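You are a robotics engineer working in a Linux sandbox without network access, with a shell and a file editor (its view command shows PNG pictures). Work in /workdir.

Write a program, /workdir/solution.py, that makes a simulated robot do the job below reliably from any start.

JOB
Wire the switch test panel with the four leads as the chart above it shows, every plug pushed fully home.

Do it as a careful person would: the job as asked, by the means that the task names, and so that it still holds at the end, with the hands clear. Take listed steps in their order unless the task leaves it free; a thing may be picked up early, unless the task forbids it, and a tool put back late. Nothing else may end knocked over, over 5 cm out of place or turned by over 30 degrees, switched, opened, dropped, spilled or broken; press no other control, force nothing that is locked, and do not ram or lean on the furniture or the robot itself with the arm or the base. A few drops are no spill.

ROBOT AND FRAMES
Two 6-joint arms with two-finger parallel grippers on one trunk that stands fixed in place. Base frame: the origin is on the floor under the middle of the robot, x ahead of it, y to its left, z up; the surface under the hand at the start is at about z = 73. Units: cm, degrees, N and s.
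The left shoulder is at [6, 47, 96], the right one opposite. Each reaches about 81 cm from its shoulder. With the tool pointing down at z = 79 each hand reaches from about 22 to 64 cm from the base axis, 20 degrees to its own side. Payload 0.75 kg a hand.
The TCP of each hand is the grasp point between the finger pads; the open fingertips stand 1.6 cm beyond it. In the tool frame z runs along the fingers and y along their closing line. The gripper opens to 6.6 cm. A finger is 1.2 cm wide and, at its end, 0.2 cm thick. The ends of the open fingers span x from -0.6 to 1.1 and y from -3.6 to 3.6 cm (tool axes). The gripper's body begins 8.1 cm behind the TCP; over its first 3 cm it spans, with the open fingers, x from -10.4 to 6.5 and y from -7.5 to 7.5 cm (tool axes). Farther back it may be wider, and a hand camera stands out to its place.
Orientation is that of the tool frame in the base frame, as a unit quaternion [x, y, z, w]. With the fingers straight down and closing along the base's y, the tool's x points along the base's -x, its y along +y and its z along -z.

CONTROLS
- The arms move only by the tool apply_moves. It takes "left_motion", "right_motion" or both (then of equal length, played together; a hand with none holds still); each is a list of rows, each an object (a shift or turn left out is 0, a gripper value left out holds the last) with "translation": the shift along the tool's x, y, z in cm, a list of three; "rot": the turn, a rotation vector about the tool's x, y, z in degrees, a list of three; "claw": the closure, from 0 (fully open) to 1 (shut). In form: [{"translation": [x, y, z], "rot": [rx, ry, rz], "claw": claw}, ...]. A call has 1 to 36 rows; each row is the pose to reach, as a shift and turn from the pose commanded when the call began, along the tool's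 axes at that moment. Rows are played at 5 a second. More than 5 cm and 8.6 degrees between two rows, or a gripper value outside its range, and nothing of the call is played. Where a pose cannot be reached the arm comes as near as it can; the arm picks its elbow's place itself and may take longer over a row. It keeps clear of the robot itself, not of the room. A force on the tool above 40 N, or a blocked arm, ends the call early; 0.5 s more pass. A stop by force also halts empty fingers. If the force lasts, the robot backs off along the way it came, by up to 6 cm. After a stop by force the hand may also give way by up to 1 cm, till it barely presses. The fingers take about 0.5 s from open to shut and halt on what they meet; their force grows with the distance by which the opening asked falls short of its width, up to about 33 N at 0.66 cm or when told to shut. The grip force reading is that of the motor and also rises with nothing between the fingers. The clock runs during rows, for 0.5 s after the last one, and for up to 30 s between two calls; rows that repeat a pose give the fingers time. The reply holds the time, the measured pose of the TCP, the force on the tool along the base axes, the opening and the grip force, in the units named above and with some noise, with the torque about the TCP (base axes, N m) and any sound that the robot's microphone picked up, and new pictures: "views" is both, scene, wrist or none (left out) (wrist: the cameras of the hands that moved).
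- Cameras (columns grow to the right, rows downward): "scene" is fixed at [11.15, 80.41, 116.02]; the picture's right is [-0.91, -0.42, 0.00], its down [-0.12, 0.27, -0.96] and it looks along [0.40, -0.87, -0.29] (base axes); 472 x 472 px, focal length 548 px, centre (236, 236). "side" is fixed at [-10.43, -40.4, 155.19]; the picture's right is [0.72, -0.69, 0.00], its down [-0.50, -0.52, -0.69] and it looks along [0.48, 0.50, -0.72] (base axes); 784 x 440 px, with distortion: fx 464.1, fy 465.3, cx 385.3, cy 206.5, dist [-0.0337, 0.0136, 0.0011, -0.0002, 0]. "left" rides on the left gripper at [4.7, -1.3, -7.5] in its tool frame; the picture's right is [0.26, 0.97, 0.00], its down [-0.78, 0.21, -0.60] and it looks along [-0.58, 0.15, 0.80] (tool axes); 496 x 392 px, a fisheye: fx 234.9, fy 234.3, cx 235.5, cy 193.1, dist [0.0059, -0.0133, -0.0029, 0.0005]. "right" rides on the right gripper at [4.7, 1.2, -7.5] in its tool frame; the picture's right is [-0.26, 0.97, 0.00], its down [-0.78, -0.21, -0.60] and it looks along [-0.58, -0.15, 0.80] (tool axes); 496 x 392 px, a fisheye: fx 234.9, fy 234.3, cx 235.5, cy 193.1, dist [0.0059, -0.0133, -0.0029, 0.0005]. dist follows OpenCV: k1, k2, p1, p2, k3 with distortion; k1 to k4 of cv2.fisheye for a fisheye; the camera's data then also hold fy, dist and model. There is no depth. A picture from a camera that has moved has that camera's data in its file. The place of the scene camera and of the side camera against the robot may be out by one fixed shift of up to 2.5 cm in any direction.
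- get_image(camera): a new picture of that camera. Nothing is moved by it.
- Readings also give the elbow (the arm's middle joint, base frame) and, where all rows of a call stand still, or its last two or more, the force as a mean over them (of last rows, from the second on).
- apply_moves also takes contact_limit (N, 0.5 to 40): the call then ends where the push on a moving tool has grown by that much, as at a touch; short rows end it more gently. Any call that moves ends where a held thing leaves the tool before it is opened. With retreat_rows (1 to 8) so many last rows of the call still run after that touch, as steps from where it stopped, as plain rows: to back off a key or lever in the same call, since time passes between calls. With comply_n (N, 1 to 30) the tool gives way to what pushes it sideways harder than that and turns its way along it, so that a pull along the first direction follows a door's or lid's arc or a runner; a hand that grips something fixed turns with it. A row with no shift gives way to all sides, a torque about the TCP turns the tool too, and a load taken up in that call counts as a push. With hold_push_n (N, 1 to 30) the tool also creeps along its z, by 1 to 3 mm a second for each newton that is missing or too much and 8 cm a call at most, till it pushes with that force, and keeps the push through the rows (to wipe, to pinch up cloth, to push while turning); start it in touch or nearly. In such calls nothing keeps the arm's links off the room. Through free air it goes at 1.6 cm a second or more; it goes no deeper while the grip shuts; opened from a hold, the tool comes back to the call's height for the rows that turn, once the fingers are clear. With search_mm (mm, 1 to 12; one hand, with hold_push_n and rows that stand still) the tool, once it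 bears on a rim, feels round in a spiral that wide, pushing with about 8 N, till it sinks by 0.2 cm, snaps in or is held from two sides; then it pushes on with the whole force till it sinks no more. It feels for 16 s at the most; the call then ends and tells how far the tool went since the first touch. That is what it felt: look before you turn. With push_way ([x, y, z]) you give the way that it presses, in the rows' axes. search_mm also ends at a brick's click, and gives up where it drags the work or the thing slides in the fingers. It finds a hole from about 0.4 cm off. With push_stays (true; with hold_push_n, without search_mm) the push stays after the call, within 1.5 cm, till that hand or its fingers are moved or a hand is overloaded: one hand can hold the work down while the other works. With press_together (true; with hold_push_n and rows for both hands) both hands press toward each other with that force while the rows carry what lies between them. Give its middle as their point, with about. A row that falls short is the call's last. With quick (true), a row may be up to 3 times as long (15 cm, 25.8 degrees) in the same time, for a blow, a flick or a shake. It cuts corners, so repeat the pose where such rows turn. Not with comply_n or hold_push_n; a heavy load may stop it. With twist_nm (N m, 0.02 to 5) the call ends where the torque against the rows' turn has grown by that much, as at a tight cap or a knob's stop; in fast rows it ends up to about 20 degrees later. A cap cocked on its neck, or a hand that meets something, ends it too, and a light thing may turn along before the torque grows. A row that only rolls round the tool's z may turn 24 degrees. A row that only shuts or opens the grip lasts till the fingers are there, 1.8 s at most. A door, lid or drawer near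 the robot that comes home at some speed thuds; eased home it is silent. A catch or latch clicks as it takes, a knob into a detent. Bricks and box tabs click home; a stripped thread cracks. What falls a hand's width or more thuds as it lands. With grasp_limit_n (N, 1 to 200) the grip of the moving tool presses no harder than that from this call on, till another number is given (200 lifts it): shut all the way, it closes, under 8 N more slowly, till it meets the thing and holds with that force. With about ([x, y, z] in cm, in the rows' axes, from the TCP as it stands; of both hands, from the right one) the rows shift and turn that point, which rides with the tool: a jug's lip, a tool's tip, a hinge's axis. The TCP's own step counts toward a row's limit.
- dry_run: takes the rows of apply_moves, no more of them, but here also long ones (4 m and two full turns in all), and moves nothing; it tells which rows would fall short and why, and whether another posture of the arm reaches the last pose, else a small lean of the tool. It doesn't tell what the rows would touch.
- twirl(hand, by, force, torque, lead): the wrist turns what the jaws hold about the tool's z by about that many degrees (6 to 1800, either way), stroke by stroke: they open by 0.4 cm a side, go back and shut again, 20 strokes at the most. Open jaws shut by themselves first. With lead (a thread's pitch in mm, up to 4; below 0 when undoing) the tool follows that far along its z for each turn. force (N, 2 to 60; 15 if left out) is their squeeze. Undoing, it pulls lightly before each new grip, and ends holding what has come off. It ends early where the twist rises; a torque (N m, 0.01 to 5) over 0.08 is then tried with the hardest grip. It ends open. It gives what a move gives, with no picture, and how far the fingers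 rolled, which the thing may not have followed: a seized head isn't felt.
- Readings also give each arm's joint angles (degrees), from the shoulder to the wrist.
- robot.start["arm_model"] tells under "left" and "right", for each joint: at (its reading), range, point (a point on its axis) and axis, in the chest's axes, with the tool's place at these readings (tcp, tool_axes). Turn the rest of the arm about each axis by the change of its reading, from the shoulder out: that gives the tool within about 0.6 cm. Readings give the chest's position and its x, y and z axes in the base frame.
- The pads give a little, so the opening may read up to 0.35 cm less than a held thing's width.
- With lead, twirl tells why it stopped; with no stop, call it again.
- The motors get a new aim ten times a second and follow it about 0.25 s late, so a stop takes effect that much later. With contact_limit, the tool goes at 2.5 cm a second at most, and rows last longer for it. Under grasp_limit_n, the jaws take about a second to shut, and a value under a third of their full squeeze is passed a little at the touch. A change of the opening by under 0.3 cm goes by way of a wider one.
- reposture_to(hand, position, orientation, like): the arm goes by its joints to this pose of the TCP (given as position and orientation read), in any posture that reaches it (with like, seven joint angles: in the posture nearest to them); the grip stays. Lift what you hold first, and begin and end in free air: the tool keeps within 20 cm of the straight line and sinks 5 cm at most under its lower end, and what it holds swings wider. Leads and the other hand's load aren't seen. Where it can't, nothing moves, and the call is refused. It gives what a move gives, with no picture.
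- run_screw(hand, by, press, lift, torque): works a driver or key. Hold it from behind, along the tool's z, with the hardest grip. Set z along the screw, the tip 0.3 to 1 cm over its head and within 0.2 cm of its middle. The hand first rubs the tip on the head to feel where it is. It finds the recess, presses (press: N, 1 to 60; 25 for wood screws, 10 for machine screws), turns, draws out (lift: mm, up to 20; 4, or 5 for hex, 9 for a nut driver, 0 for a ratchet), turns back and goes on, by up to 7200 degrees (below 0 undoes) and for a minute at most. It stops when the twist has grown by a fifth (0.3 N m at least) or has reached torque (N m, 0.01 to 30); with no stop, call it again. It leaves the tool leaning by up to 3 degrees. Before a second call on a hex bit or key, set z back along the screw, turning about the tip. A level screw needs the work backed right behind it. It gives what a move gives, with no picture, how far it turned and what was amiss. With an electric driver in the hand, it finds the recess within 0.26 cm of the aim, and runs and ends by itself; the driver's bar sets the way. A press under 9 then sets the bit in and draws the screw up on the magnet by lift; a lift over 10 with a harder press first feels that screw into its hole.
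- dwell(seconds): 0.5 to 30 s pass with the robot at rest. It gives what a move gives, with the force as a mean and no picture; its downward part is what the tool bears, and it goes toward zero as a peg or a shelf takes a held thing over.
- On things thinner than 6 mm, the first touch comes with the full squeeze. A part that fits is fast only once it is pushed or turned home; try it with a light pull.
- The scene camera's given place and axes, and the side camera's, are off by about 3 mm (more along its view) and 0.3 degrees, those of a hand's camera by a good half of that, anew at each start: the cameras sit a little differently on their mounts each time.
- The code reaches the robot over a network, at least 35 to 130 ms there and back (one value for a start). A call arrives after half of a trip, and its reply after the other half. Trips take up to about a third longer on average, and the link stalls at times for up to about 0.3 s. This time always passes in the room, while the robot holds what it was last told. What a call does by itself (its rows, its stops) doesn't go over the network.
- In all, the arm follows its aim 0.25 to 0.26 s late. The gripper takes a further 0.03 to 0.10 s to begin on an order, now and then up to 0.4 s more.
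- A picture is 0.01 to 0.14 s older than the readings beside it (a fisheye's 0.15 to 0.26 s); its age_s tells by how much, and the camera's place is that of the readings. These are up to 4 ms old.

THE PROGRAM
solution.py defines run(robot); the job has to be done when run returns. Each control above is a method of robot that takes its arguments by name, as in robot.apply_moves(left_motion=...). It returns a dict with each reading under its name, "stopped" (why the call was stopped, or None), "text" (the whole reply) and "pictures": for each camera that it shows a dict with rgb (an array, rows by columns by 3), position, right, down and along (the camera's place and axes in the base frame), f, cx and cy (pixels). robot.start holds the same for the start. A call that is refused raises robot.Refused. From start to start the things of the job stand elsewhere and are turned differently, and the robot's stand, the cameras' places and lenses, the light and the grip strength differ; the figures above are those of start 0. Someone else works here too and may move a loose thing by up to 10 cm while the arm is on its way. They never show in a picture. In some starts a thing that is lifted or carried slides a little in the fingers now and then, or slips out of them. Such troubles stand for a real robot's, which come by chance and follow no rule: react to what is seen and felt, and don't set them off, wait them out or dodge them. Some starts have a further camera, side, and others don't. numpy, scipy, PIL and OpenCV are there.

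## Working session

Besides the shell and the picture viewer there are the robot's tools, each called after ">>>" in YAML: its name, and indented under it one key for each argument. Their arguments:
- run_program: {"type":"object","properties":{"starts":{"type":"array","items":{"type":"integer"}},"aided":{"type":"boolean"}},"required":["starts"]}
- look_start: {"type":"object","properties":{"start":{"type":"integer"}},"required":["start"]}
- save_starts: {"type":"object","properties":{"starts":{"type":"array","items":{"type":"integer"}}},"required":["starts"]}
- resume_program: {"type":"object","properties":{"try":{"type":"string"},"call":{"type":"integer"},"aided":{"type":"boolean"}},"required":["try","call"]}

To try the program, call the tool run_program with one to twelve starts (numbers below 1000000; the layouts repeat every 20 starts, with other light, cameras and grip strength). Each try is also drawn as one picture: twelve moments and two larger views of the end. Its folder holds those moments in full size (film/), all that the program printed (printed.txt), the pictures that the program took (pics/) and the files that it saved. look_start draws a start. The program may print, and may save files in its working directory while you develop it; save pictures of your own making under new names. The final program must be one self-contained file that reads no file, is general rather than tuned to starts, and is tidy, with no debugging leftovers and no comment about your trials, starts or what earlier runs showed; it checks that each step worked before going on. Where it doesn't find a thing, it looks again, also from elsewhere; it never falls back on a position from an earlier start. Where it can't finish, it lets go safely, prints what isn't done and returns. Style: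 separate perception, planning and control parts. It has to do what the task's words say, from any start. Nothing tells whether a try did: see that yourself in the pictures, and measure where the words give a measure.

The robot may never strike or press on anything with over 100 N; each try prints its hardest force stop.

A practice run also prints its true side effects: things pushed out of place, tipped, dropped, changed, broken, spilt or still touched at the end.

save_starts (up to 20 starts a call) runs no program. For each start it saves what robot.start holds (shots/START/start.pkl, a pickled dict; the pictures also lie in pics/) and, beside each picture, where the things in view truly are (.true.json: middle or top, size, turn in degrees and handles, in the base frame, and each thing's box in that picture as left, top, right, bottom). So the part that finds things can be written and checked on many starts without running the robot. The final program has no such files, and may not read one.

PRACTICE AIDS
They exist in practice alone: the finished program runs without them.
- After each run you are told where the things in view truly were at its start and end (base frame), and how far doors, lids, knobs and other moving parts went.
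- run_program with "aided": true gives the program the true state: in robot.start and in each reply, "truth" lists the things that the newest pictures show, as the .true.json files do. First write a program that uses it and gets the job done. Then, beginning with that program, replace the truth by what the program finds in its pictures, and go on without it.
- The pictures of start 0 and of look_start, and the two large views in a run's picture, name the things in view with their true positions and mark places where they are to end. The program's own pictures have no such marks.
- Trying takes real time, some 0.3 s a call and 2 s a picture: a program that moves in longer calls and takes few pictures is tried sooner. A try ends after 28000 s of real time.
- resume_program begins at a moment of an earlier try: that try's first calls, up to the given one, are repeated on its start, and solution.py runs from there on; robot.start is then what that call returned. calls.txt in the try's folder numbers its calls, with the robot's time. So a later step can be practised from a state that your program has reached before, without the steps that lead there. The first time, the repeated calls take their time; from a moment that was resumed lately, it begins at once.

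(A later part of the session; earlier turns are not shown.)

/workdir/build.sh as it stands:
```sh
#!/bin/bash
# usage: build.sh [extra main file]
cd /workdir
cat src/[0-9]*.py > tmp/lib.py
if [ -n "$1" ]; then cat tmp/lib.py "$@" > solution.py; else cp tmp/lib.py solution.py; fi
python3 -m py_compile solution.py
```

```bash
cd /workdir && cat src/32_moves.py tmp/hook.py
```

```text
# ======================================================================================
# Planning: what a springy lead does when one of its plugs is moved
# ======================================================================================

LEAD_SPAN = 27.0
BENCH_SIDES = (-35.0, 46.0)
SPLINE = np.array([((1 - t) ** 3, 3 * t * (1 - t) ** 2, 3 * t ** 2 * (1 - t), t ** 3) for t in np.linspace(0.0, 1.0, 16)])


def splay(span):
    """How far each plug of a relaxed lead points away from the line between the two."""
    return np.interp(span, [0.0, 6.7, 13.7, 20.0, 25.0, 28.0, 33.0], [130.0, 113.0, 90.0, 68.0, 47.0, 33.0, 0.0])


def lead_after(other, middles, yaws):
    """For new places of a plug: the strain on its lead in degrees, and the middles and yaws of its other plug."""
    chord = (middles - other.out(PLUG_MIDDLE)) * [1.0, 1.0, 0.0] + 1e-9
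    span, bearing = np.linalg.norm(chord, axis=-1), yaw_of(chord)
    way = np.where(wrap(bearing - yaws) > 0.0, 1.0, -1.0)
    facing = bearing - way * (180.0 - splay(span))
    return (np.abs(wrap(yaws - bearing + way * splay(span))),
            other.out(PLUG_MIDDLE) + unit(chord) * np.maximum(span - LEAD_SPAN, 0.0)[:, None],
            wrap(facing + np.clip(wrap(yaw_of(other.R[:, 0]) - facing), -20.0, 20.0)))


def lead_lay(middles, yaws, other_middles, other_yaws):
    """Points on the mat along a lead with its plugs at these places: a spline that leaves each by its tail."""
    reach = np.interp(np.linalg.norm(middles - other_middles, axis=-1), [0.0, LEAD_SPAN], [26.0, 16.0])[..., None]
    corners = [middles, middles - reach * heading(yaws), other_middles - reach * heading(other_yaws), other_middles]
    return (SPLINE @ np.stack(corners, axis=-2))[..., :2]


def gaps_to(points, others):
    """The distance on the mat from each of the points to the nearest of the others."""
    return cKDTree(others[:, :2]).query(points[..., :2])[0]


class Scene:
    """What is known of the leads: their sockets, which of these are filled, and where the loose plugs lie."""

    def __init__(self):
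        self.wiring, self.views = {}, []
        self.loose = {colour: [] for colour in COLOURS}
        self.served, self.filled, self.snapped, self.proud = set(), set(), set(), {}

    def free_sockets(self, colour):
        return [socket for socket in self.wiring[colour] if socket not in self.filled]

    def anchor(self, colour):
        """Where the lead leaves the panel, if one end of it is plugged in."""
        return next((SOCKETS[socket] + CABLE_ROOT for socket in self.wiring[colour] if socket in self.filled), None)

    def ends(self, colour, without=None):
        """The poses of a lead's plugs, as far as they are known."""
        return ([Pose(SOCKETS[socket]) for socket in self.wiring[colour] if socket in self.filled]
                + [plug.pose for plug in self.loose[colour] if plug is not without])

    def lay(self, colours):
        """Points on the mat along the leads of these colours."""
        points = [np.zeros((0, 2))]
        for colour in colours:
            ends = [(end.out(PLUG_MIDDLE), yaw_of(end.R[:, 0])) for end in self.ends(colour)]
            points += [lead_lay(*ends[0], *ends[1])] if len(ends) == 2 else [middle[None, :2] for middle, _ in ends]
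        return np.vstack(points)

    def balls(self, without=None):
        """The plugs as obstacles; those in sockets with the stiff first stretch of their cables."""
        stub = np.vstack([PLUG_BALLS[1:], [(-5.0, 0.0, 0.0, 0.3), (-6.0, 0.0, -0.2, 0.2)]])
        balls = [placed_balls(Pose(SOCKETS[socket]), stub) for socket in self.filled]
        balls += [placed_balls(plug.pose, PLUG_BALLS) for plugs in self.loose.values() for plug in plugs if plug is not without]
        return np.vstack([np.zeros((0, 4))] + balls)

    def in_loop(self, colour, points, margin=2.2):
        """Whether the lead of that colour, plugged in at both ends, hangs over or round points of the mat."""
        sides = SOCKET_Y[self.wiring[colour]]
        radius = np.ptp(sides) / 2.0
        bend = radius * np.pi / 2.0 - 20.3
        margin = margin + 2.5 * ramp(points[..., 0], -10.0, -7.0)
        return np.hypot(np.minimum(points[..., 0] - bend, 0.0), points[..., 1] - sides.mean()) < radius + margin


# ======================================================================================
# Planning: which plug goes where, and how it is held
# ======================================================================================

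# Grips as (yaw of the hand against the plug, tilt, cost).  A plug is pushed home only from behind.
PUSHING_GRIPS = [(0.0, 40.0, 0.0), (0.0, 33.0, 0.3), (0.0, 46.0, 1.0)]
CARRYING_GRIPS = PUSHING_GRIPS + [(0.0, 18.0, 0.6), (0.0, 0.0, 0.8), (180.0, 0.0, 1.5), (180.0, 20.0, 1.5), (180.0, 40.0, 1.5)]
CABLE_GRIPS = [(0.0, 30.0, 3.0), (0.0, 5.0, 3.0), (180.0, 20.0, 3.5)]
OPENINGS = (3.2, 2.5, 1.9)
HOLDING, RELEASING = 1.3, 2.6
ROLLS = (0.0, 15.0, -15.0, 28.0, -28.0, 40.0, -40.0)
SPOTS = np.array([(x, y, PLUG_HALF, yaw) for yaw in np.arange(-140.0, 141.0, 20.0)
                  for x in np.arange(-26.5, -8.0, 1.5) for y in np.arange(-30.0, 41.0, 2.0)])
SPOT_MIDDLES, SPOT_YAWS = SPOTS[:, :3], SPOTS[:, 3]
FOOTPRINT = np.array([(x, y, 0.0) for x in np.arange(-2.4, 3.1, 0.9) for y in np.arange(-2.0, 2.1, 0.4)])
FINGER_SWEEP = np.array(list(itertools.product(np.arange(-0.4, 1.3, 0.4), np.linspace(-0.5, 0.5, 11), np.arange(-4.0, 1.5, 0.35))))


def grip_pose(yaw, tilt):
    """The tool in a lying plug's frame: the fingertips just off the mat, the pads on the body's middle."""
    c, s = np.cos(np.radians(tilt)), np.sin(np.radians(tilt))
    height = 0.2 + 1.6 * c + 0.85 * s
    ahead = (height - 0.275 * s - 0.8) * s / c - 0.275 * c
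    return Pose([-1.68, 0.0, height - PLUG_HALF] - ahead * heading(yaw), tool_axes(yaw, tilt))


def at_socket(socket, roll, depth, rise=0.0, aside=0.0):
    """A plug on a socket's axis with its front at `depth`, or off the axis toward its own top or left."""
    return Pose(SOCKETS[socket], turn("x", roll)) @ Pose([depth, aside, rise])


def entry_poses(socket, roll):
    """The plug as it comes up to a socket, as it sits in it, and where the open hand leaves to."""
    return at_socket(socket, roll, -4.5, 2.0), at_socket(socket, roll, 0.0), at_socket(socket, roll, -3.5, 5.5)


def strain_of(model, q):
    """The cost of a posture near the end of a joint's range."""
    return 15.0 / max(model.slack(q), 1.0)


def socket_entries(router, hold, socket):
    """The ways in which an arm can push a plug home, the best first: (cost, roll, posture before the socket)."""
    found = []
    for roll in ROLLS:
        before, home, after = (pose @ hold.inverse() for pose in entry_poses(socket, roll))
        for q in router.postures(home):
            room, height = router.clearance([q])
            if room[0] > 0.1 and height[0] > 2.0:
                ways = [router.close_way(q, pose, margin=0.1) for pose in (before, after)]
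                if all(way is not None and np.abs(way[-1] - q).max() < 45.0 for way in ways):
                    awkward = ramp(abs(q[4]), 22.0, 8.0) + 2.0 * ramp(room[0], 0.4, 0.1)
                    found.append((abs(roll) / 25.0 + strain_of(router.model, q) + awkward, roll, ways[0][-1]))
    return sorted(found, key=lambda entry: entry[0])


def at_spots(points):
    """Points given about a plug's middle, for a plug at each of the spots."""
    return SPOT_MIDDLES[:, None] + np.einsum("nij,kj->nki", turn("z", SPOT_YAWS), points)


def hemmed_in(middles, yaws):
    """How far plugs lie too near the panel for a hand, which is the wider the more they are turned (0 to 1)."""
    return ramp(middles[..., 0] + 9.0 * np.abs(np.sin(np.radians(yaws))), -5.0, -1.0)


@dataclass
class Grip:
    """How a hand takes a plug.  It is `fouled` if another lead would come between the fingers with it."""
    side: str
    tool: Pose
    by_cable: bool
    rise: np.ndarray
    opening: float
    hover: np.ndarray
    fouled: bool
    cost: float

    def on(self, plug):
        return (flat if self.by_cable else resting)(plug.pose) @ self.tool


@dataclass
class Move:
    """A plug is taken with a grip and goes either into a socket or to a spot on the mat."""
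    colour: str
    plug: Sighting
    grip: Grip
    cost: float
    socket: int = None
    spot: Pose = None
    worked: bool = False


class Reach:
    """What the arms can do with a plug in a scene.  `models` are their kinematics."""

    def __init__(self, models, scene):
        self.models, self.scene = models, scene
        self.plan = plan_maps(scene.views)
        self.usual_entries = {}

    def router(self, side, plug, opening, hold=None, anchor=None):
        return Router(self.models[side], self.scene.balls(plug), opening, hold, anchor)

    def fouled(self, colour, tool, opening):
        points = tool.out(FINGER_SWEEP * [1.0, opening + 0.2, 1.0])
        others = [other for other in COLOURS if other != colour]
        return (strand(self.scene.views, others, points[points[:, 2] > 0.3]) > 0.45).sum() > 2

    def grips_at(self, colour, plug, tool, cost, by_cable=False):
        """The ways in which the arms can come down on a plug with the tool at a pose in its frame."""
        pose = (flat if by_cable else resting)(plug.pose) @ tool
        rises = [8.0 * UP + back * pose.R[:, 2] * [1.0, 1.0, 0.0] for back in (-4.5, 0.0)] + [np.array([-4.0, 0.0, 5.0])]
        found = []
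        for side in SIDES:
            routers = [self.router(side, plug, opening) for opening in OPENINGS]
            for q in routers[0].postures(pose):
                options = []
                for (narrow, router), rise in itertools.product(enumerate(routers), rises):
                    if all(option.fouled and option.opening > OPENINGS[narrow] for option in options) and router.clearance([q])[0][0] > 0.25:
                        way = router.close_way(q, pose.shifted(rise))
                        if way is not None and router.model.slack(way[-1]) > JOINT_MARGIN:
                            fouled = self.fouled(colour, pose, OPENINGS[narrow])
                            total = cost + 0.6 * narrow + 4.0 * fouled + strain_of(router.model, q)
                            options.append(Grip(side, tool, by_cable, rise, OPENINGS[narrow], way[-1], fouled, total))
                found += sorted(options, key=lambda grip: grip.cost)[:1]
        return found

    def grips(self, colour, plug, kinds):
        return [grip for yaw, tilt, cost in kinds for grip in self.grips_at(colour, plug, grip_pose(yaw, tilt), cost)]

    def cable_grips(self, colour, plug):
        """Grips on the cable, as near the plug as there is room."""
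        found = []
        for distance, pose in list(enumerate(trace_cable(self.plan[colour], plug.pose)))[::2]:
            stretch = flat(plug.pose).inverse() @ pose @ Pose([1.68, 0.0, -0.2])
            if sum(not grip.fouled for grip in found) < 4:
                found += [grip for yaw, tilt, cost in CABLE_GRIPS
                          for grip in self.grips_at(colour, plug, stretch @ grip_pose(yaw, tilt), cost + 0.2 * distance, True)]
        return found

    def entries_with(self, side, tool, socket):
        """The best few entries for a plug that is held as planned."""
        key = (side, socket, round(tool.R[2, 2], 3))
        if key not in self.usual_entries:
            self.usual_entries[key] = socket_entries(self.router(side, None, RELEASING), tool.inverse(), socket)[:4]
        return self.usual_entries[key]

    def effort(self, plug, middle, yaw, sockets):
        """The cost for one arm to take a plug from a place, turned a little either way, into one of the sockets."""
        least = 4.0
        for side, (_, tilt, cost) in itertools.product(SIDES, PUSHING_GRIPS):
            tool = grip_pose(0.0, tilt)
            cost += min((entry[0] for socket in sockets for entry in self.entries_with(side, tool, socket)), default=np.inf)
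            if cost < least:
                router = self.router(side, plug, OPENINGS[0])
                if all(router.can_stand(lying_plug(middle, yaw + swing) @ tool) for swing in (0.0, -15.0, 15.0)):
                    least = cost
        return least

    def can_carry(self, colour, plug, grip, goals):
        """Whether the held plug can go from above its place to one of the postures `goals`."""
        router = self.router(grip.side, plug, HOLDING, grip.tool.inverse(), self.scene.anchor(colour))
        return router.far_way(grip.hover, goals) is not None


class Planner(Reach):
    """Chooses the next move; `history` holds the moves made so far."""

    def __init__(self, models, scene, history):
        super().__init__(models, scene)
        self.history = history
        self.lately = list(itertools.takewhile(lambda move: move.socket is None or not move.worked, reversed(history)))
        self.finished = [colour for colour in COLOURS if not scene.free_sockets(colour)]

    def repeats(self, plug, grip):
        """The cost of trying again what has gone wrong before, or has left the plug where it was."""
        near = [move.grip for move in self.history[-8:] if np.linalg.norm(move.plug.middle - plug.middle) < 2.0]
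        return sum(2.0 if other.side == grip.side and np.allclose(other.tool.R, grip.tool.R, atol=0.05)
                   else 1.0 * (other.by_cable == grip.by_cable) for other in near)

    def lead_costs(self, colour, plug, middles, yaws, loops, lasting):
        """The cost of what putting a plug at each of some places does to its lead and to the others.

        The other plug is to stay out of the `loops` of those leads.  A lead that is laid down for `lasting`
        must lie relaxed and off the other loose ones.
        """
        scene, ends = self.scene, self.scene.ends(colour, without=plug)
        if not ends:
            return np.zeros(len(middles))
        strain, places, facings = lead_after(ends[0], middles, yaws)
        old = ends[0].out(PLUG_MIDDLE)
        drag = np.linalg.norm(places - old, axis=1)
        ease, care = (18.0, 1.0) if lasting else (45.0, 0.3)
        costs = np.maximum(strain - ease, 0.0) / ease
        others = [lead for lead in COLOURS if lead != colour]
        if scene.anchor(colour) is None:
            costs += 0.08 * drag + 1.5 * ramp(np.abs(facings), 70.0, 130.0) + 2.0 * hemmed_in(places, facings)
            track = old + np.linspace(0.25, 1.0, 4)[:, None] * (places - old)[:, None]
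            costs += 2.5 * ramp(drag, 0.5, 4.0) * ramp(gaps_to(track, scene.lay(others)), 4.0, 2.0).max(axis=1)
            costs += 1.5 * np.any([scene.in_loop(lead, places) for lead in loops], axis=0)
            costs += 2.0 * ramp(np.linalg.norm((places - middles)[:, :2], axis=1), 10.0, 5.0) * (not lasting)
        else:
            costs, facings = np.where(drag > 0.0, np.inf, costs), np.zeros(len(middles))
        lay = lead_lay(middles, yaws, places, facings)
        unfinished = scene.lay([lead for lead in others if lead not in self.finished])
        costs += care * np.minimum(ramp(gaps_to(lay, unfinished), 3.0, 1.5).sum(axis=1), 6.0)
        beyond = np.maximum(lay[..., 1] - BENCH_SIDES[1], BENCH_SIDES[0] - lay[..., 1])
        behind = DECK[0, 1, 0] - self.models["left"].base.into(np.insert(lay, 2, 0.0, axis=-1))[..., 0]
        return costs + 0.3 * np.maximum(np.maximum(beyond, behind), 0.0).max(axis=1)

    def first_end_cost(self, colour, plug, socket):
        """What it costs the other end of a loose lead if this plug goes into that socket."""
        place, ends = (SOCKETS[[socket]] + PLUG_MIDDLE, np.zeros(1)), self.scene.ends(colour, without=plug)
        if not ends or self.scene.anchor(colour) is not None:
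            return 0.0
        _, (middle,), (yaw,) = lead_after(ends[0], *place)
        mate = next(other for other in self.scene.loose[colour] if other is not plug)
        effort = self.effort(mate, middle, yaw, [other for other in self.scene.wiring[colour] if other != socket])
        return self.lead_costs(colour, plug, *place, self.finished, False)[0] + 0.5 * effort

    def plugging(self, colour):
        """The best move that takes a plug of the lead straight into a socket."""
        options = []
        for plug in self.scene.loose[colour]:
            grips = self.grips(colour, plug, PUSHING_GRIPS)
            for socket in self.scene.free_sockets(colour) if grips else []:
                lead = self.first_end_cost(colour, plug, socket)
                for grip in grips:
                    for entry, _, q in self.entries_with(grip.side, grip.tool, socket):
                        cost = lead + grip.cost + self.repeats(plug, grip) + entry + np.abs(q - grip.hover)[3:].sum() / 200.0
                        options.append((Move(colour, plug, grip, cost, socket), q))
        options.sort(key=lambda option: option[0].cost)
        return next((move for move, q in options[:20] if self.can_carry(colour, move.plug, move.grip, [q])), None)

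    def spot_costs(self, colour, plug, out_of=None):
        """For each spot, how little it suits the plug, which is to make room for the loop of lead `out_of`."""
        scene = self.scene
        loops = self.finished + [out_of] * (out_of is not None)
        clutter = np.max([self.plan[lead] for lead in COLOURS if lead != colour], axis=0)
        costs = 8.0 * on_plan(clutter, at_spots(FOOTPRINT)).mean(axis=1) + 2.0 * hemmed_in(SPOT_MIDDLES, SPOT_YAWS)
        costs += self.lead_costs(colour, plug, SPOT_MIDDLES, SPOT_YAWS, loops, True) + 0.006 * np.abs(SPOT_YAWS)
        distance = np.linalg.norm(SPOT_MIDDLES - plug.middle, axis=1)
        costs += 0.02 * distance + (0.06 if out_of is None else 0.03) * gaps_to(SPOT_MIDDLES, SOCKETS[scene.free_sockets(colour)])
        for lead in COLOURS:
            cost = np.inf if lead == out_of else 3.0 if lead in loops else 0.5 * (out_of is not None and lead != colour)
            costs[scene.in_loop(lead, SPOT_MIDDLES, 3.0)] += cost
        gaps = gaps_to(at_spots(PLUG_AXIS[::2] - PLUG_MIDDLE), scene.balls(plug)).min(axis=1)
        moved = distance + np.abs(wrap(SPOT_YAWS - plug.yaw)) / 10.0
        return np.where((gaps > 3.0) & (moved > 4.0), costs + 1.5 * ramp(gaps, 5.5, 3.0), np.inf)

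    def shifting(self, colour, plug, out_of=None):
        """The best move that lays a plug where it can be taken to a socket, and clear of lead `out_of`'s loop."""
        grips = self.grips(colour, plug, CARRYING_GRIPS)
        if min((grip.cost + self.repeats(plug, grip) for grip in grips), default=np.inf) > 4.0:
            grips += self.cable_grips(colour, plug)
        grips = sorted(((grip.cost + self.repeats(plug, grip), grip) for grip in grips), key=lambda option: option[0])
        costs = self.spot_costs(colour, plug, out_of)
        # With a loose or fouled grip the plug is only drawn a little way.
        drawn = 0.3 * np.maximum(np.linalg.norm(SPOT_MIDDLES - plug.middle, axis=1) - 9.0, 0.0) + np.abs(wrap(SPOT_YAWS - plug.yaw)) / 60.0
        routers = {side: self.router(side, plug, RELEASING) for side in SIDES}
        best, tries = Move(colour, plug, None, np.inf), 0
        for index in np.argsort(costs)[:1200] if grips else []:
            if costs[index] + grips[0][0] >= best.cost or tries > 60:
                break
            spot, effort = lying_plug(SPOT_MIDDLES[index], SPOT_YAWS[index]), None
            for cost, grip in grips:
                cost += costs[index] + drawn[index] * (grip.by_cable or grip.fouled)
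                router, tool = routers[grip.side], spot @ grip.tool
                postures = router.can_stand(tool) if cost + (effort or 0.0) < best.cost else []
                if postures and effort is None:
                    effort = self.effort(plug, SPOT_MIDDLES[index], SPOT_YAWS[index], self.scene.free_sockets(colour))
                if postures and cost + effort < best.cost:
                    goals = [way[-1] for q in postures if (way := router.close_way(q, tool.shifted(5.0 * UP)))]
                    tries += 1
                    if goals and self.can_carry(colour, plug, grip, goals):
                        best = Move(colour, plug, grip, cost + effort, spot=spot)
        return best if best.grip is not None else None

    def in_the_way(self, colour):
        """The other leads' plugs under this lead's loop, the easiest to clear first: (cost, colour, plug)."""
        found = [(1.0 + min(self.spot_costs(other, plug, colour).min(), 10.0), other, plug) for other in COLOURS if other != colour
                 for plug in self.scene.loose[other] if self.scene.in_loop(colour, plug.middle)]
        return sorted(found, key=lambda item: item[0])

    def next_move(self):
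        """A lead that is begun is finished first.  Before a lead is plugged in, its loop's place is cleared."""
        scene = self.scene
        leads = [colour for colour in COLOURS if scene.loose[colour]]
        tries = {colour: sum(move.colour == colour for move in self.lately) for colour in leads}
        blockers = {colour: self.in_the_way(colour) if len(self.lately) < 7 else [] for colour in leads}
        leads.sort(key=lambda colour: (tries[colour] // 4, len(scene.free_sockets(colour)), sum(item[0] for item in blockers[colour])))
        for colour in leads:
            for _, other, plug in blockers[colour]:
                if tries[other] < 4 and (move := self.shifting(other, plug, out_of=colour)):
                    return move
            plugging = self.plugging(colour)
            if plugging is not None and plugging.cost < 6.5 + 2.0 * tries[colour]:
                return plugging
            shifts = filter(None, [self.shifting(colour, plug) for plug in scene.loose[colour]])
            if move := min(shifts, key=lambda shift: shift.cost, default=plugging):
                return move
        return None




# ---------------- development logging ----------------
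import pickle,time,traceback,os
np.set_printoptions(precision=2,suppress=True,linewidth=200)
LOG=[]; NOTES=open('notes.txt','w'); TAG=['start']; JOB=[]; T0=time.time()
def note(*a): print('[%d]'%(len(LOG)),*a,file=NOTES,flush=True)
def rv(R): return Rotation.from_matrix(R).as_rotvec(degrees=True)
class Spy:
    def __init__(s,robot): s._r=robot; s.start=robot.start; s.Refused=robot.Refused
    def apply_moves(s,**kw):
        r=s._r.apply_moves(**kw); side='left' if 'left_motion' in kw else 'right'
        LOG.append(dict(tag=TAG[0],side=side,truth=r.get('truth'),F=r[side+'_wrist_force'],w=r[side+'_width'],n=len(LOG)+1))
        extra=[l for l in r['text'].split('\n') if not l.startswith(('left_','right_','chest','clock','left joints','right joints','stops so far'))]
        if extra: note('   !',extra)
        return r
    def __getattr__(s,name): return getattr(s._r,name)
def wrapm(owner,name,before=None,after=None):
    f=owner[name] if isinstance(owner,dict) else getattr(owner,name)
    def g(*a,**k):
        if before: before(*a,**k)
        r=f(*a,**k)
        if after: after(r,*a,**k)
        return r
    if isinstance(owner,dict): owner[name]=g
    else: setattr(owner,name,g)
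def tr(h,colour):
    T=Pose([round(h.calibration.state[0]/5)*5,round((h.calibration.state[1]-2)/5)*5+2,73])
    return [(T.into(t['centre']).round(2).tolist(),round(wrap(t['yaw']+90)),t['tilt']) for t in h.reply.get('truth') or [] if t['name']==colour+' plug']
CUR=[None]
def looked(v,h):
    P=lambda p:None if p is None else (p.p.copy(),p.R.copy())
    LOG[-1].update(pic=h.reply['pictures'][h.side],pose=P(v.pose),mount=P(h.mount),mat=h.mat,hold=P(h.load and h.load.hold),taken=P(h.load and h.load.taken),fix=(h.fix.dots,h.fix.lines,h.fix.score),colour=CUR[0],filled=set(h.scene.filled),partner=h.partner.balls(),q=h.q.copy(),state=h.calibration.state.copy())
    if not h.fix.good() and TAG[0]!='take': note('   poor fix',TAG[0],h.fix.dots,h.fix.lines,round(h.fix.score))
    if h.load is not None:
        B=h.held(); t=min(tr(h,CUR[0]),key=lambda t:np.linalg.norm(t[0]-B.p),default=None)
        note('   inhand',h.load.taken.step_to(h.load.hold)[[0,2,4]],'tip',B.out([1.4,0,0]),*(['true-mid',t[0]-B.out([-1.4,0,0]),t[1:]] if t else []))
wrapm(Hand,'look',after=looked)
def settag(t): return lambda *a,**k: TAG.__setitem__(0,t)
G=globals()
SNAP=[]
def scene_note(r,j,*a,**k):
    s=j.scene
    note('SCENE t=%d sim=%d'%(time.time()-T0,max(h.reply['clock'] for h in j.hands.values())),len(s.views),'views',sorted(s.filled),s.proud or '',' '.join(c+':'+' '.join('(%.1f,%.1f,%.1f,%.0f|%.2f)'%(*p.middle,p.yaw,p.score) for p in ps) for c,ps in s.loose.items() if ps))
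    LOG[-1].update(scene=dict(wiring=s.wiring,filled=set(s.filled),loose={c:[(p.pose.p,p.pose.R,p.covariance,p.score) for p in ps] for c,ps in s.loose.items()},nviews=len(s.views),models={k:(lambda m:(m.base.p,m.base.R,m.offsets,m.tip.p,m.tip.R))(h.model()) for k,h in j.hands.items()}))
    if j.hands['left'].reply['clock']>SIMLIMIT: raise Setback('time limit')
wrapm(Job,'survey',settag('survey'),scene_note)
def planned(m,p):
    if m is None: return note('MOVE none')
    CUR[0]=m.colour; z=m.grip.tool.R[:,2]
    note('MOVE t=%d'%(time.time()-T0),m.colour,m.plug.middle[:2],round(m.plug.yaw),m.grip.side,'tilt',round(np.degrees(np.arctan2(z[0],-z[2]))),'rev' if m.grip.tool.R[1,1]<0 else '','open',m.grip.opening,'FOULED'*int(m.grip.fouled),'CABLE'*m.grip.by_cable,'cost %.1f'%m.cost,'->',m.socket if m.spot is None else (m.spot.out(PLUG_MIDDLE)[:2],round(yaw_of(m.spot.R[:,0]))))
wrapm(Planner,'next_move',after=planned)
wrapm(G,'take',settag('take'),lambda r,h,m: note('  took',h.opening,m.grip.tool.inverse().step_to(h.load.taken)[[0,2,4]]))
wrapm(G,'follow_plug',after=lambda r,v,c,p: note('   plug',r.middle,round(r.yaw,1),round(r.score,2),round(fit_score(v,v.maps[c],r.pose),2)))
wrapm(G,'lay_down',settag('lay'))
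wrapm(G,'plug_in',settag('in'))
wrapm(G,'push_again',lambda *a: (note('AGAIN',a[1:4]),CUR.__setitem__(0,a[1]),settag('again')()))
wrapm(G,'press_home',lambda *a: (note('  PRESS',a[1:]),TRACE.clear()))
TRACE=[]
def sent(r,h,*a,**k):
    if 'out of reach' in h.reply['text']: note('   short',r,h.lag())
    LOG[-1].update(tool=(h.tool.p,h.tool.R),cmd=(h.command.p,h.command.R))
    if getattr(h,'load',None) is not None and TAG[0] in('in','again'): TRACE.append(h.held().out(PIN_TIP))
wrapm(Arm,'send',after=sent)
def trace(name,home):
    note('   '+name,' '.join('%.2f/%.2f/%.2f'%(t[0],*(t-home.p)[1:]) for t in TRACE).replace('0.','.')); TRACE.clear()
wrapm(G,'line_up',lambda *a: TRACE.__delitem__(slice(0,-1)),lambda r,h,home: trace('lined',home))
wrapm(G,'push',after=lambda r,h,home,c: (trace('pushed',home),note('  PUSH',r,'roll',rv(home.R)[0].round(),'q',h.q.round())))
wrapm(G,'put_back',lambda *a: (note('SETBACK',sys.exc_info()[1]),settag('recover')()))
wrapm(G,'withdraw',lambda *a: note('  withdraw',sys.exc_info()[1]))
import sys
SIMLIMIT=1800
_run=run
def run(robot):
    try: _run(Spy(robot))
    except Exception: note(traceback.format_exc()); print(traceback.format_exc()[-400:])
    finally: note('END t=%d'%(time.time()-T0)); pickle.dump(LOG,open('log.pkl','wb'))
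```

```bash
cd /workdir && ./build.sh tmp/hook.py && wc solution.py
```

```text
  2294  13716 116936 solution.py
```

>>> run_program:
  starts: [44,46,43,51]
  aided: true

```text
start 44: the program ran to its end; ended at 704 s after 360 calls; force stops 0; side effects: none; picture: runs/014_start44/film.png
truly, at the start (base frame, cm): red test lead middle [31.6, -7.9, 73.3]; red plug middle [40.5, -1.8, 73.6], turned -73.0 degrees; red plug middle [42.4, -8.3, 73.6], turned -73.0 degrees; yellow test lead middle [30.6, 24.1, 73.3]; yellow plug middle [40.5, 28.4, 73.6], turned -85.0 degrees; yellow plug middle [41.1, 21.7, 73.6], turned -85.0 degrees; blue test lead middle [32.5, -17.0, 73.3]; blue plug middle [42.2, -12.4, 73.6], turned -83.0 degrees; blue plug middle [43.1, -19.2, 73.6], turned -83.0 degrees; black test lead middle [35.2, 9.0, 73.3]; black plug middle [45.9, 9.5, 73.6], turned -106.0 degrees; black plug middle [44.1, 2.9, 73.6], turned -106.0 degrees
truly, at the end (base frame, cm): red test lead middle [45.0, 22.2, 75.9]; red plug middle [53.6, 17.5, 78.0], turned -90.0 degrees; red plug middle [53.6, 27.0, 78.0], turned -90.0 degrees; yellow test lead middle [45.9, 4.8, 76.0]; yellow plug middle [53.6, -2.5, 78.0], turned -90.0 degrees; yellow plug middle [53.6, 12.0, 78.0], turned -90.0 degrees; blue test lead middle [45.5, -0.5, 76.3]; blue plug middle [53.6, -8.0, 78.0], turned -90.0 degrees; blue plug middle [53.6, 6.4, 78.0], turned -89.0 degrees; black test lead middle [44.9, -18.3, 76.3]; black plug middle [53.6, -23.0, 78.0], turned -90.0 degrees; black plug middle [53.6, -13.5, 78.0], turned -90.0 degrees; thumb nut middle [53.0, 60.0, 73.6], turned -90.0 degrees
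All four leads are plugged in as the chart shows.

start 46: the program ran to its end; ended at 714 s after 376 calls; force stops 0; side effects: none; picture: runs/014_start46/film.png
truly, at the start (base frame, cm): red test lead middle [33.4, -6.4, 73.3]; red plug middle [44.1, -6.2, 73.6], turned -107.0 degrees; red plug middle [42.1, -12.7, 73.6], turned -107.0 degrees; yellow test lead middle [25.7, 32.6, 73.3]; yellow plug middle [36.2, 30.3, 73.6], turned -121.0 degrees; yellow plug middle [32.7, 24.5, 73.6], turned -121.0 degrees; blue test lead middle [27.0, -28.3, 73.3]; blue plug middle [35.5, -21.7, 73.6], turned -71.0 degrees; blue plug middle [37.8, -28.1, 73.6], turned -71.0 degrees; black test lead middle [25.6, 3.4, 73.3]; black plug middle [34.1, 10.1, 73.6], turned -70.0 degrees; black plug middle [36.4, 3.7, 73.6], turned -70.0 degrees
truly, at the end (base frame, cm): red test lead middle [39.9, 22.2, 76.0]; red plug middle [48.6, 17.5, 78.0], turned -90.0 degrees; red plug middle [48.6, 26.9, 78.0], turned -89.0 degrees; yellow test lead middle [40.9, 4.9, 75.9]; yellow plug middle [48.6, -2.5, 78.0], turned -91.0 degrees; yellow plug middle [48.6, 12.0, 78.0], turned -90.0 degrees; blue test lead middle [40.5, -0.4, 76.2]; blue plug middle [48.6, -8.0, 78.0], turned -91.0 degrees; blue plug middle [48.6, 6.5, 78.0], turned -90.0 degrees; black test lead middle [39.9, -18.2, 76.3]; black plug middle [48.5, -23.0, 78.0], turned -91.0 degrees; black plug middle [48.6, -13.5, 78.0], turned -90.0 degrees; thumb nut middle [48.0, 60.0, 73.6], turned -90.0 degrees; thumb nut middle [54.5, 60.0, 73.6], turned -90.0 degrees
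All four leads are plugged in as the chart shows.

start 43: the program ran to its end; ended at 1307 s after 592 calls; force stops 0; side effects: none; picture: runs/014_start43/film.png
truly, at the start (base frame, cm): red test lead middle [24.6, 0.0, 73.3]; red plug middle [34.1, 5.1, 73.6], turned -80.0 degrees; red plug middle [35.3, -1.6, 73.6], turned -80.0 degrees; yellow test lead middle [34.0, 24.4, 73.3]; yellow plug middle [40.4, 33.1, 73.6], turned -55.0 degrees; yellow plug middle [44.3, 27.6, 73.6], turned -55.0 degrees; blue test lead middle [28.4, -20.4, 73.3]; blue plug middle [36.9, -13.7, 73.6], turned -70.0 degrees; blue plug middle [39.2, -20.1, 73.6], turned -70.0 degrees; black test lead middle [35.9, 8.2, 73.3]; black plug middle [43.2, 12.9, 73.6], turned -53.0 degrees; black plug middle [47.2, 7.5, 73.6], turned -53.0 degrees
truly, at the end (base frame, cm): red test lead middle [39.9, 27.2, 76.0]; red plug middle [48.6, 22.5, 78.0], turned -90.0 degrees; red plug middle [48.6, 32.0, 78.0], turned -90.0 degrees; yellow test lead middle [40.9, 9.9, 76.0]; yellow plug middle [48.6, 2.5, 78.0], turned -90.0 degrees; yellow plug middle [48.6, 17.0, 78.0], turned -89.0 degrees; blue test lead middle [39.0, 4.1, 76.2]; blue plug middle [48.6, 11.5, 77.9], turned -89.0 degrees; blue plug middle [48.6, -3.0, 78.0], turned -90.0 degrees; black test lead middle [43.8, -14.6, 76.3]; black plug middle [48.6, -8.5, 78.0], turned -90.0 degrees; black plug middle [48.6, -18.0, 78.0], turned 89.0 degrees; thumb nut middle [48.0, 65.0, 73.6], turned -90.0 degrees; rubber stamp middle [30.0, -79.8, 93.9], turned 180.0 degrees
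Trying again: the black plug has slid in the fingers.
Trying again: the black plug has slid in the fingers.
Trying again: the black plug has slid in the fingers.
All four leads are plugged in as the chart shows.

start 51: the program ran to its end; ended at 928 s after 436 calls; force stops 2, the hardest at 40 N; side effects: none; picture: runs/014_start51/film.png
truly, at the start (base frame, cm): red test lead middle [38.7, -12.9, 73.3]; red plug middle [48.5, -8.4, 73.6], turned -84.0 degrees; red plug middle [49.2, -15.2, 73.6], turned -84.0 degrees; yellow test lead middle [37.0, 31.1, 73.3]; yellow plug middle [47.7, 32.2, 73.6], turned -103.0 degrees; yellow plug middle [46.2, 25.5, 73.6], turned -103.0 degrees; blue test lead middle [26.2, -16.9, 73.3]; blue plug middle [36.5, -13.6, 73.7], turned -91.0 degrees; blue plug middle [36.4, -20.4, 73.6], turned -91.0 degrees; black test lead middle [33.0, 16.2, 73.3]; black plug middle [43.7, 16.9, 73.6], turned -105.0 degrees; black plug middle [42.0, 10.3, 73.6], turned -104.0 degrees
truly, at the end (base frame, cm): red test lead middle [48.0, 17.5, 77.8]; red plug middle [53.5, 26.9, 78.0], turned 92.0 degrees; red plug middle [53.6, 17.5, 78.0], turned 90.0 degrees; yellow test lead middle [47.3, 3.6, 77.9]; yellow plug middle [53.6, 12.0, 78.0], turned -90.0 degrees; yellow plug middle [53.4, -2.5, 78.0], turned 87.0 degrees; blue test lead middle [47.0, -3.0, 77.4]; blue plug middle [53.6, -8.0, 78.0], turned -91.0 degrees; blue plug middle [53.6, 6.4, 78.0], turned -88.0 degrees; black test lead middle [47.8, -13.7, 77.1]; black plug middle [53.6, -13.5, 78.0], turned 90.0 degrees; black plug middle [53.6, -22.9, 78.0], turned -92.0 degrees; thumb nut middle [53.0, 60.0, 73.6], turned -90.0 degrees
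Trying again: the left arm didn't get there (stopped in row 7 (left hand): the force on the tool passed its limit at 40 N (the readings are from after the stop); the commanded pose is now the measured one).
Trying again: the red plug is no longer where it was.
Trying again: the left arm didn't get there (stopped in row 10 (left hand): the force on the tool passed its limit at 40 N (the readings are from after the stop); the commanded pose is now the measured one).
All four leads are plugged in as the chart shows.
```

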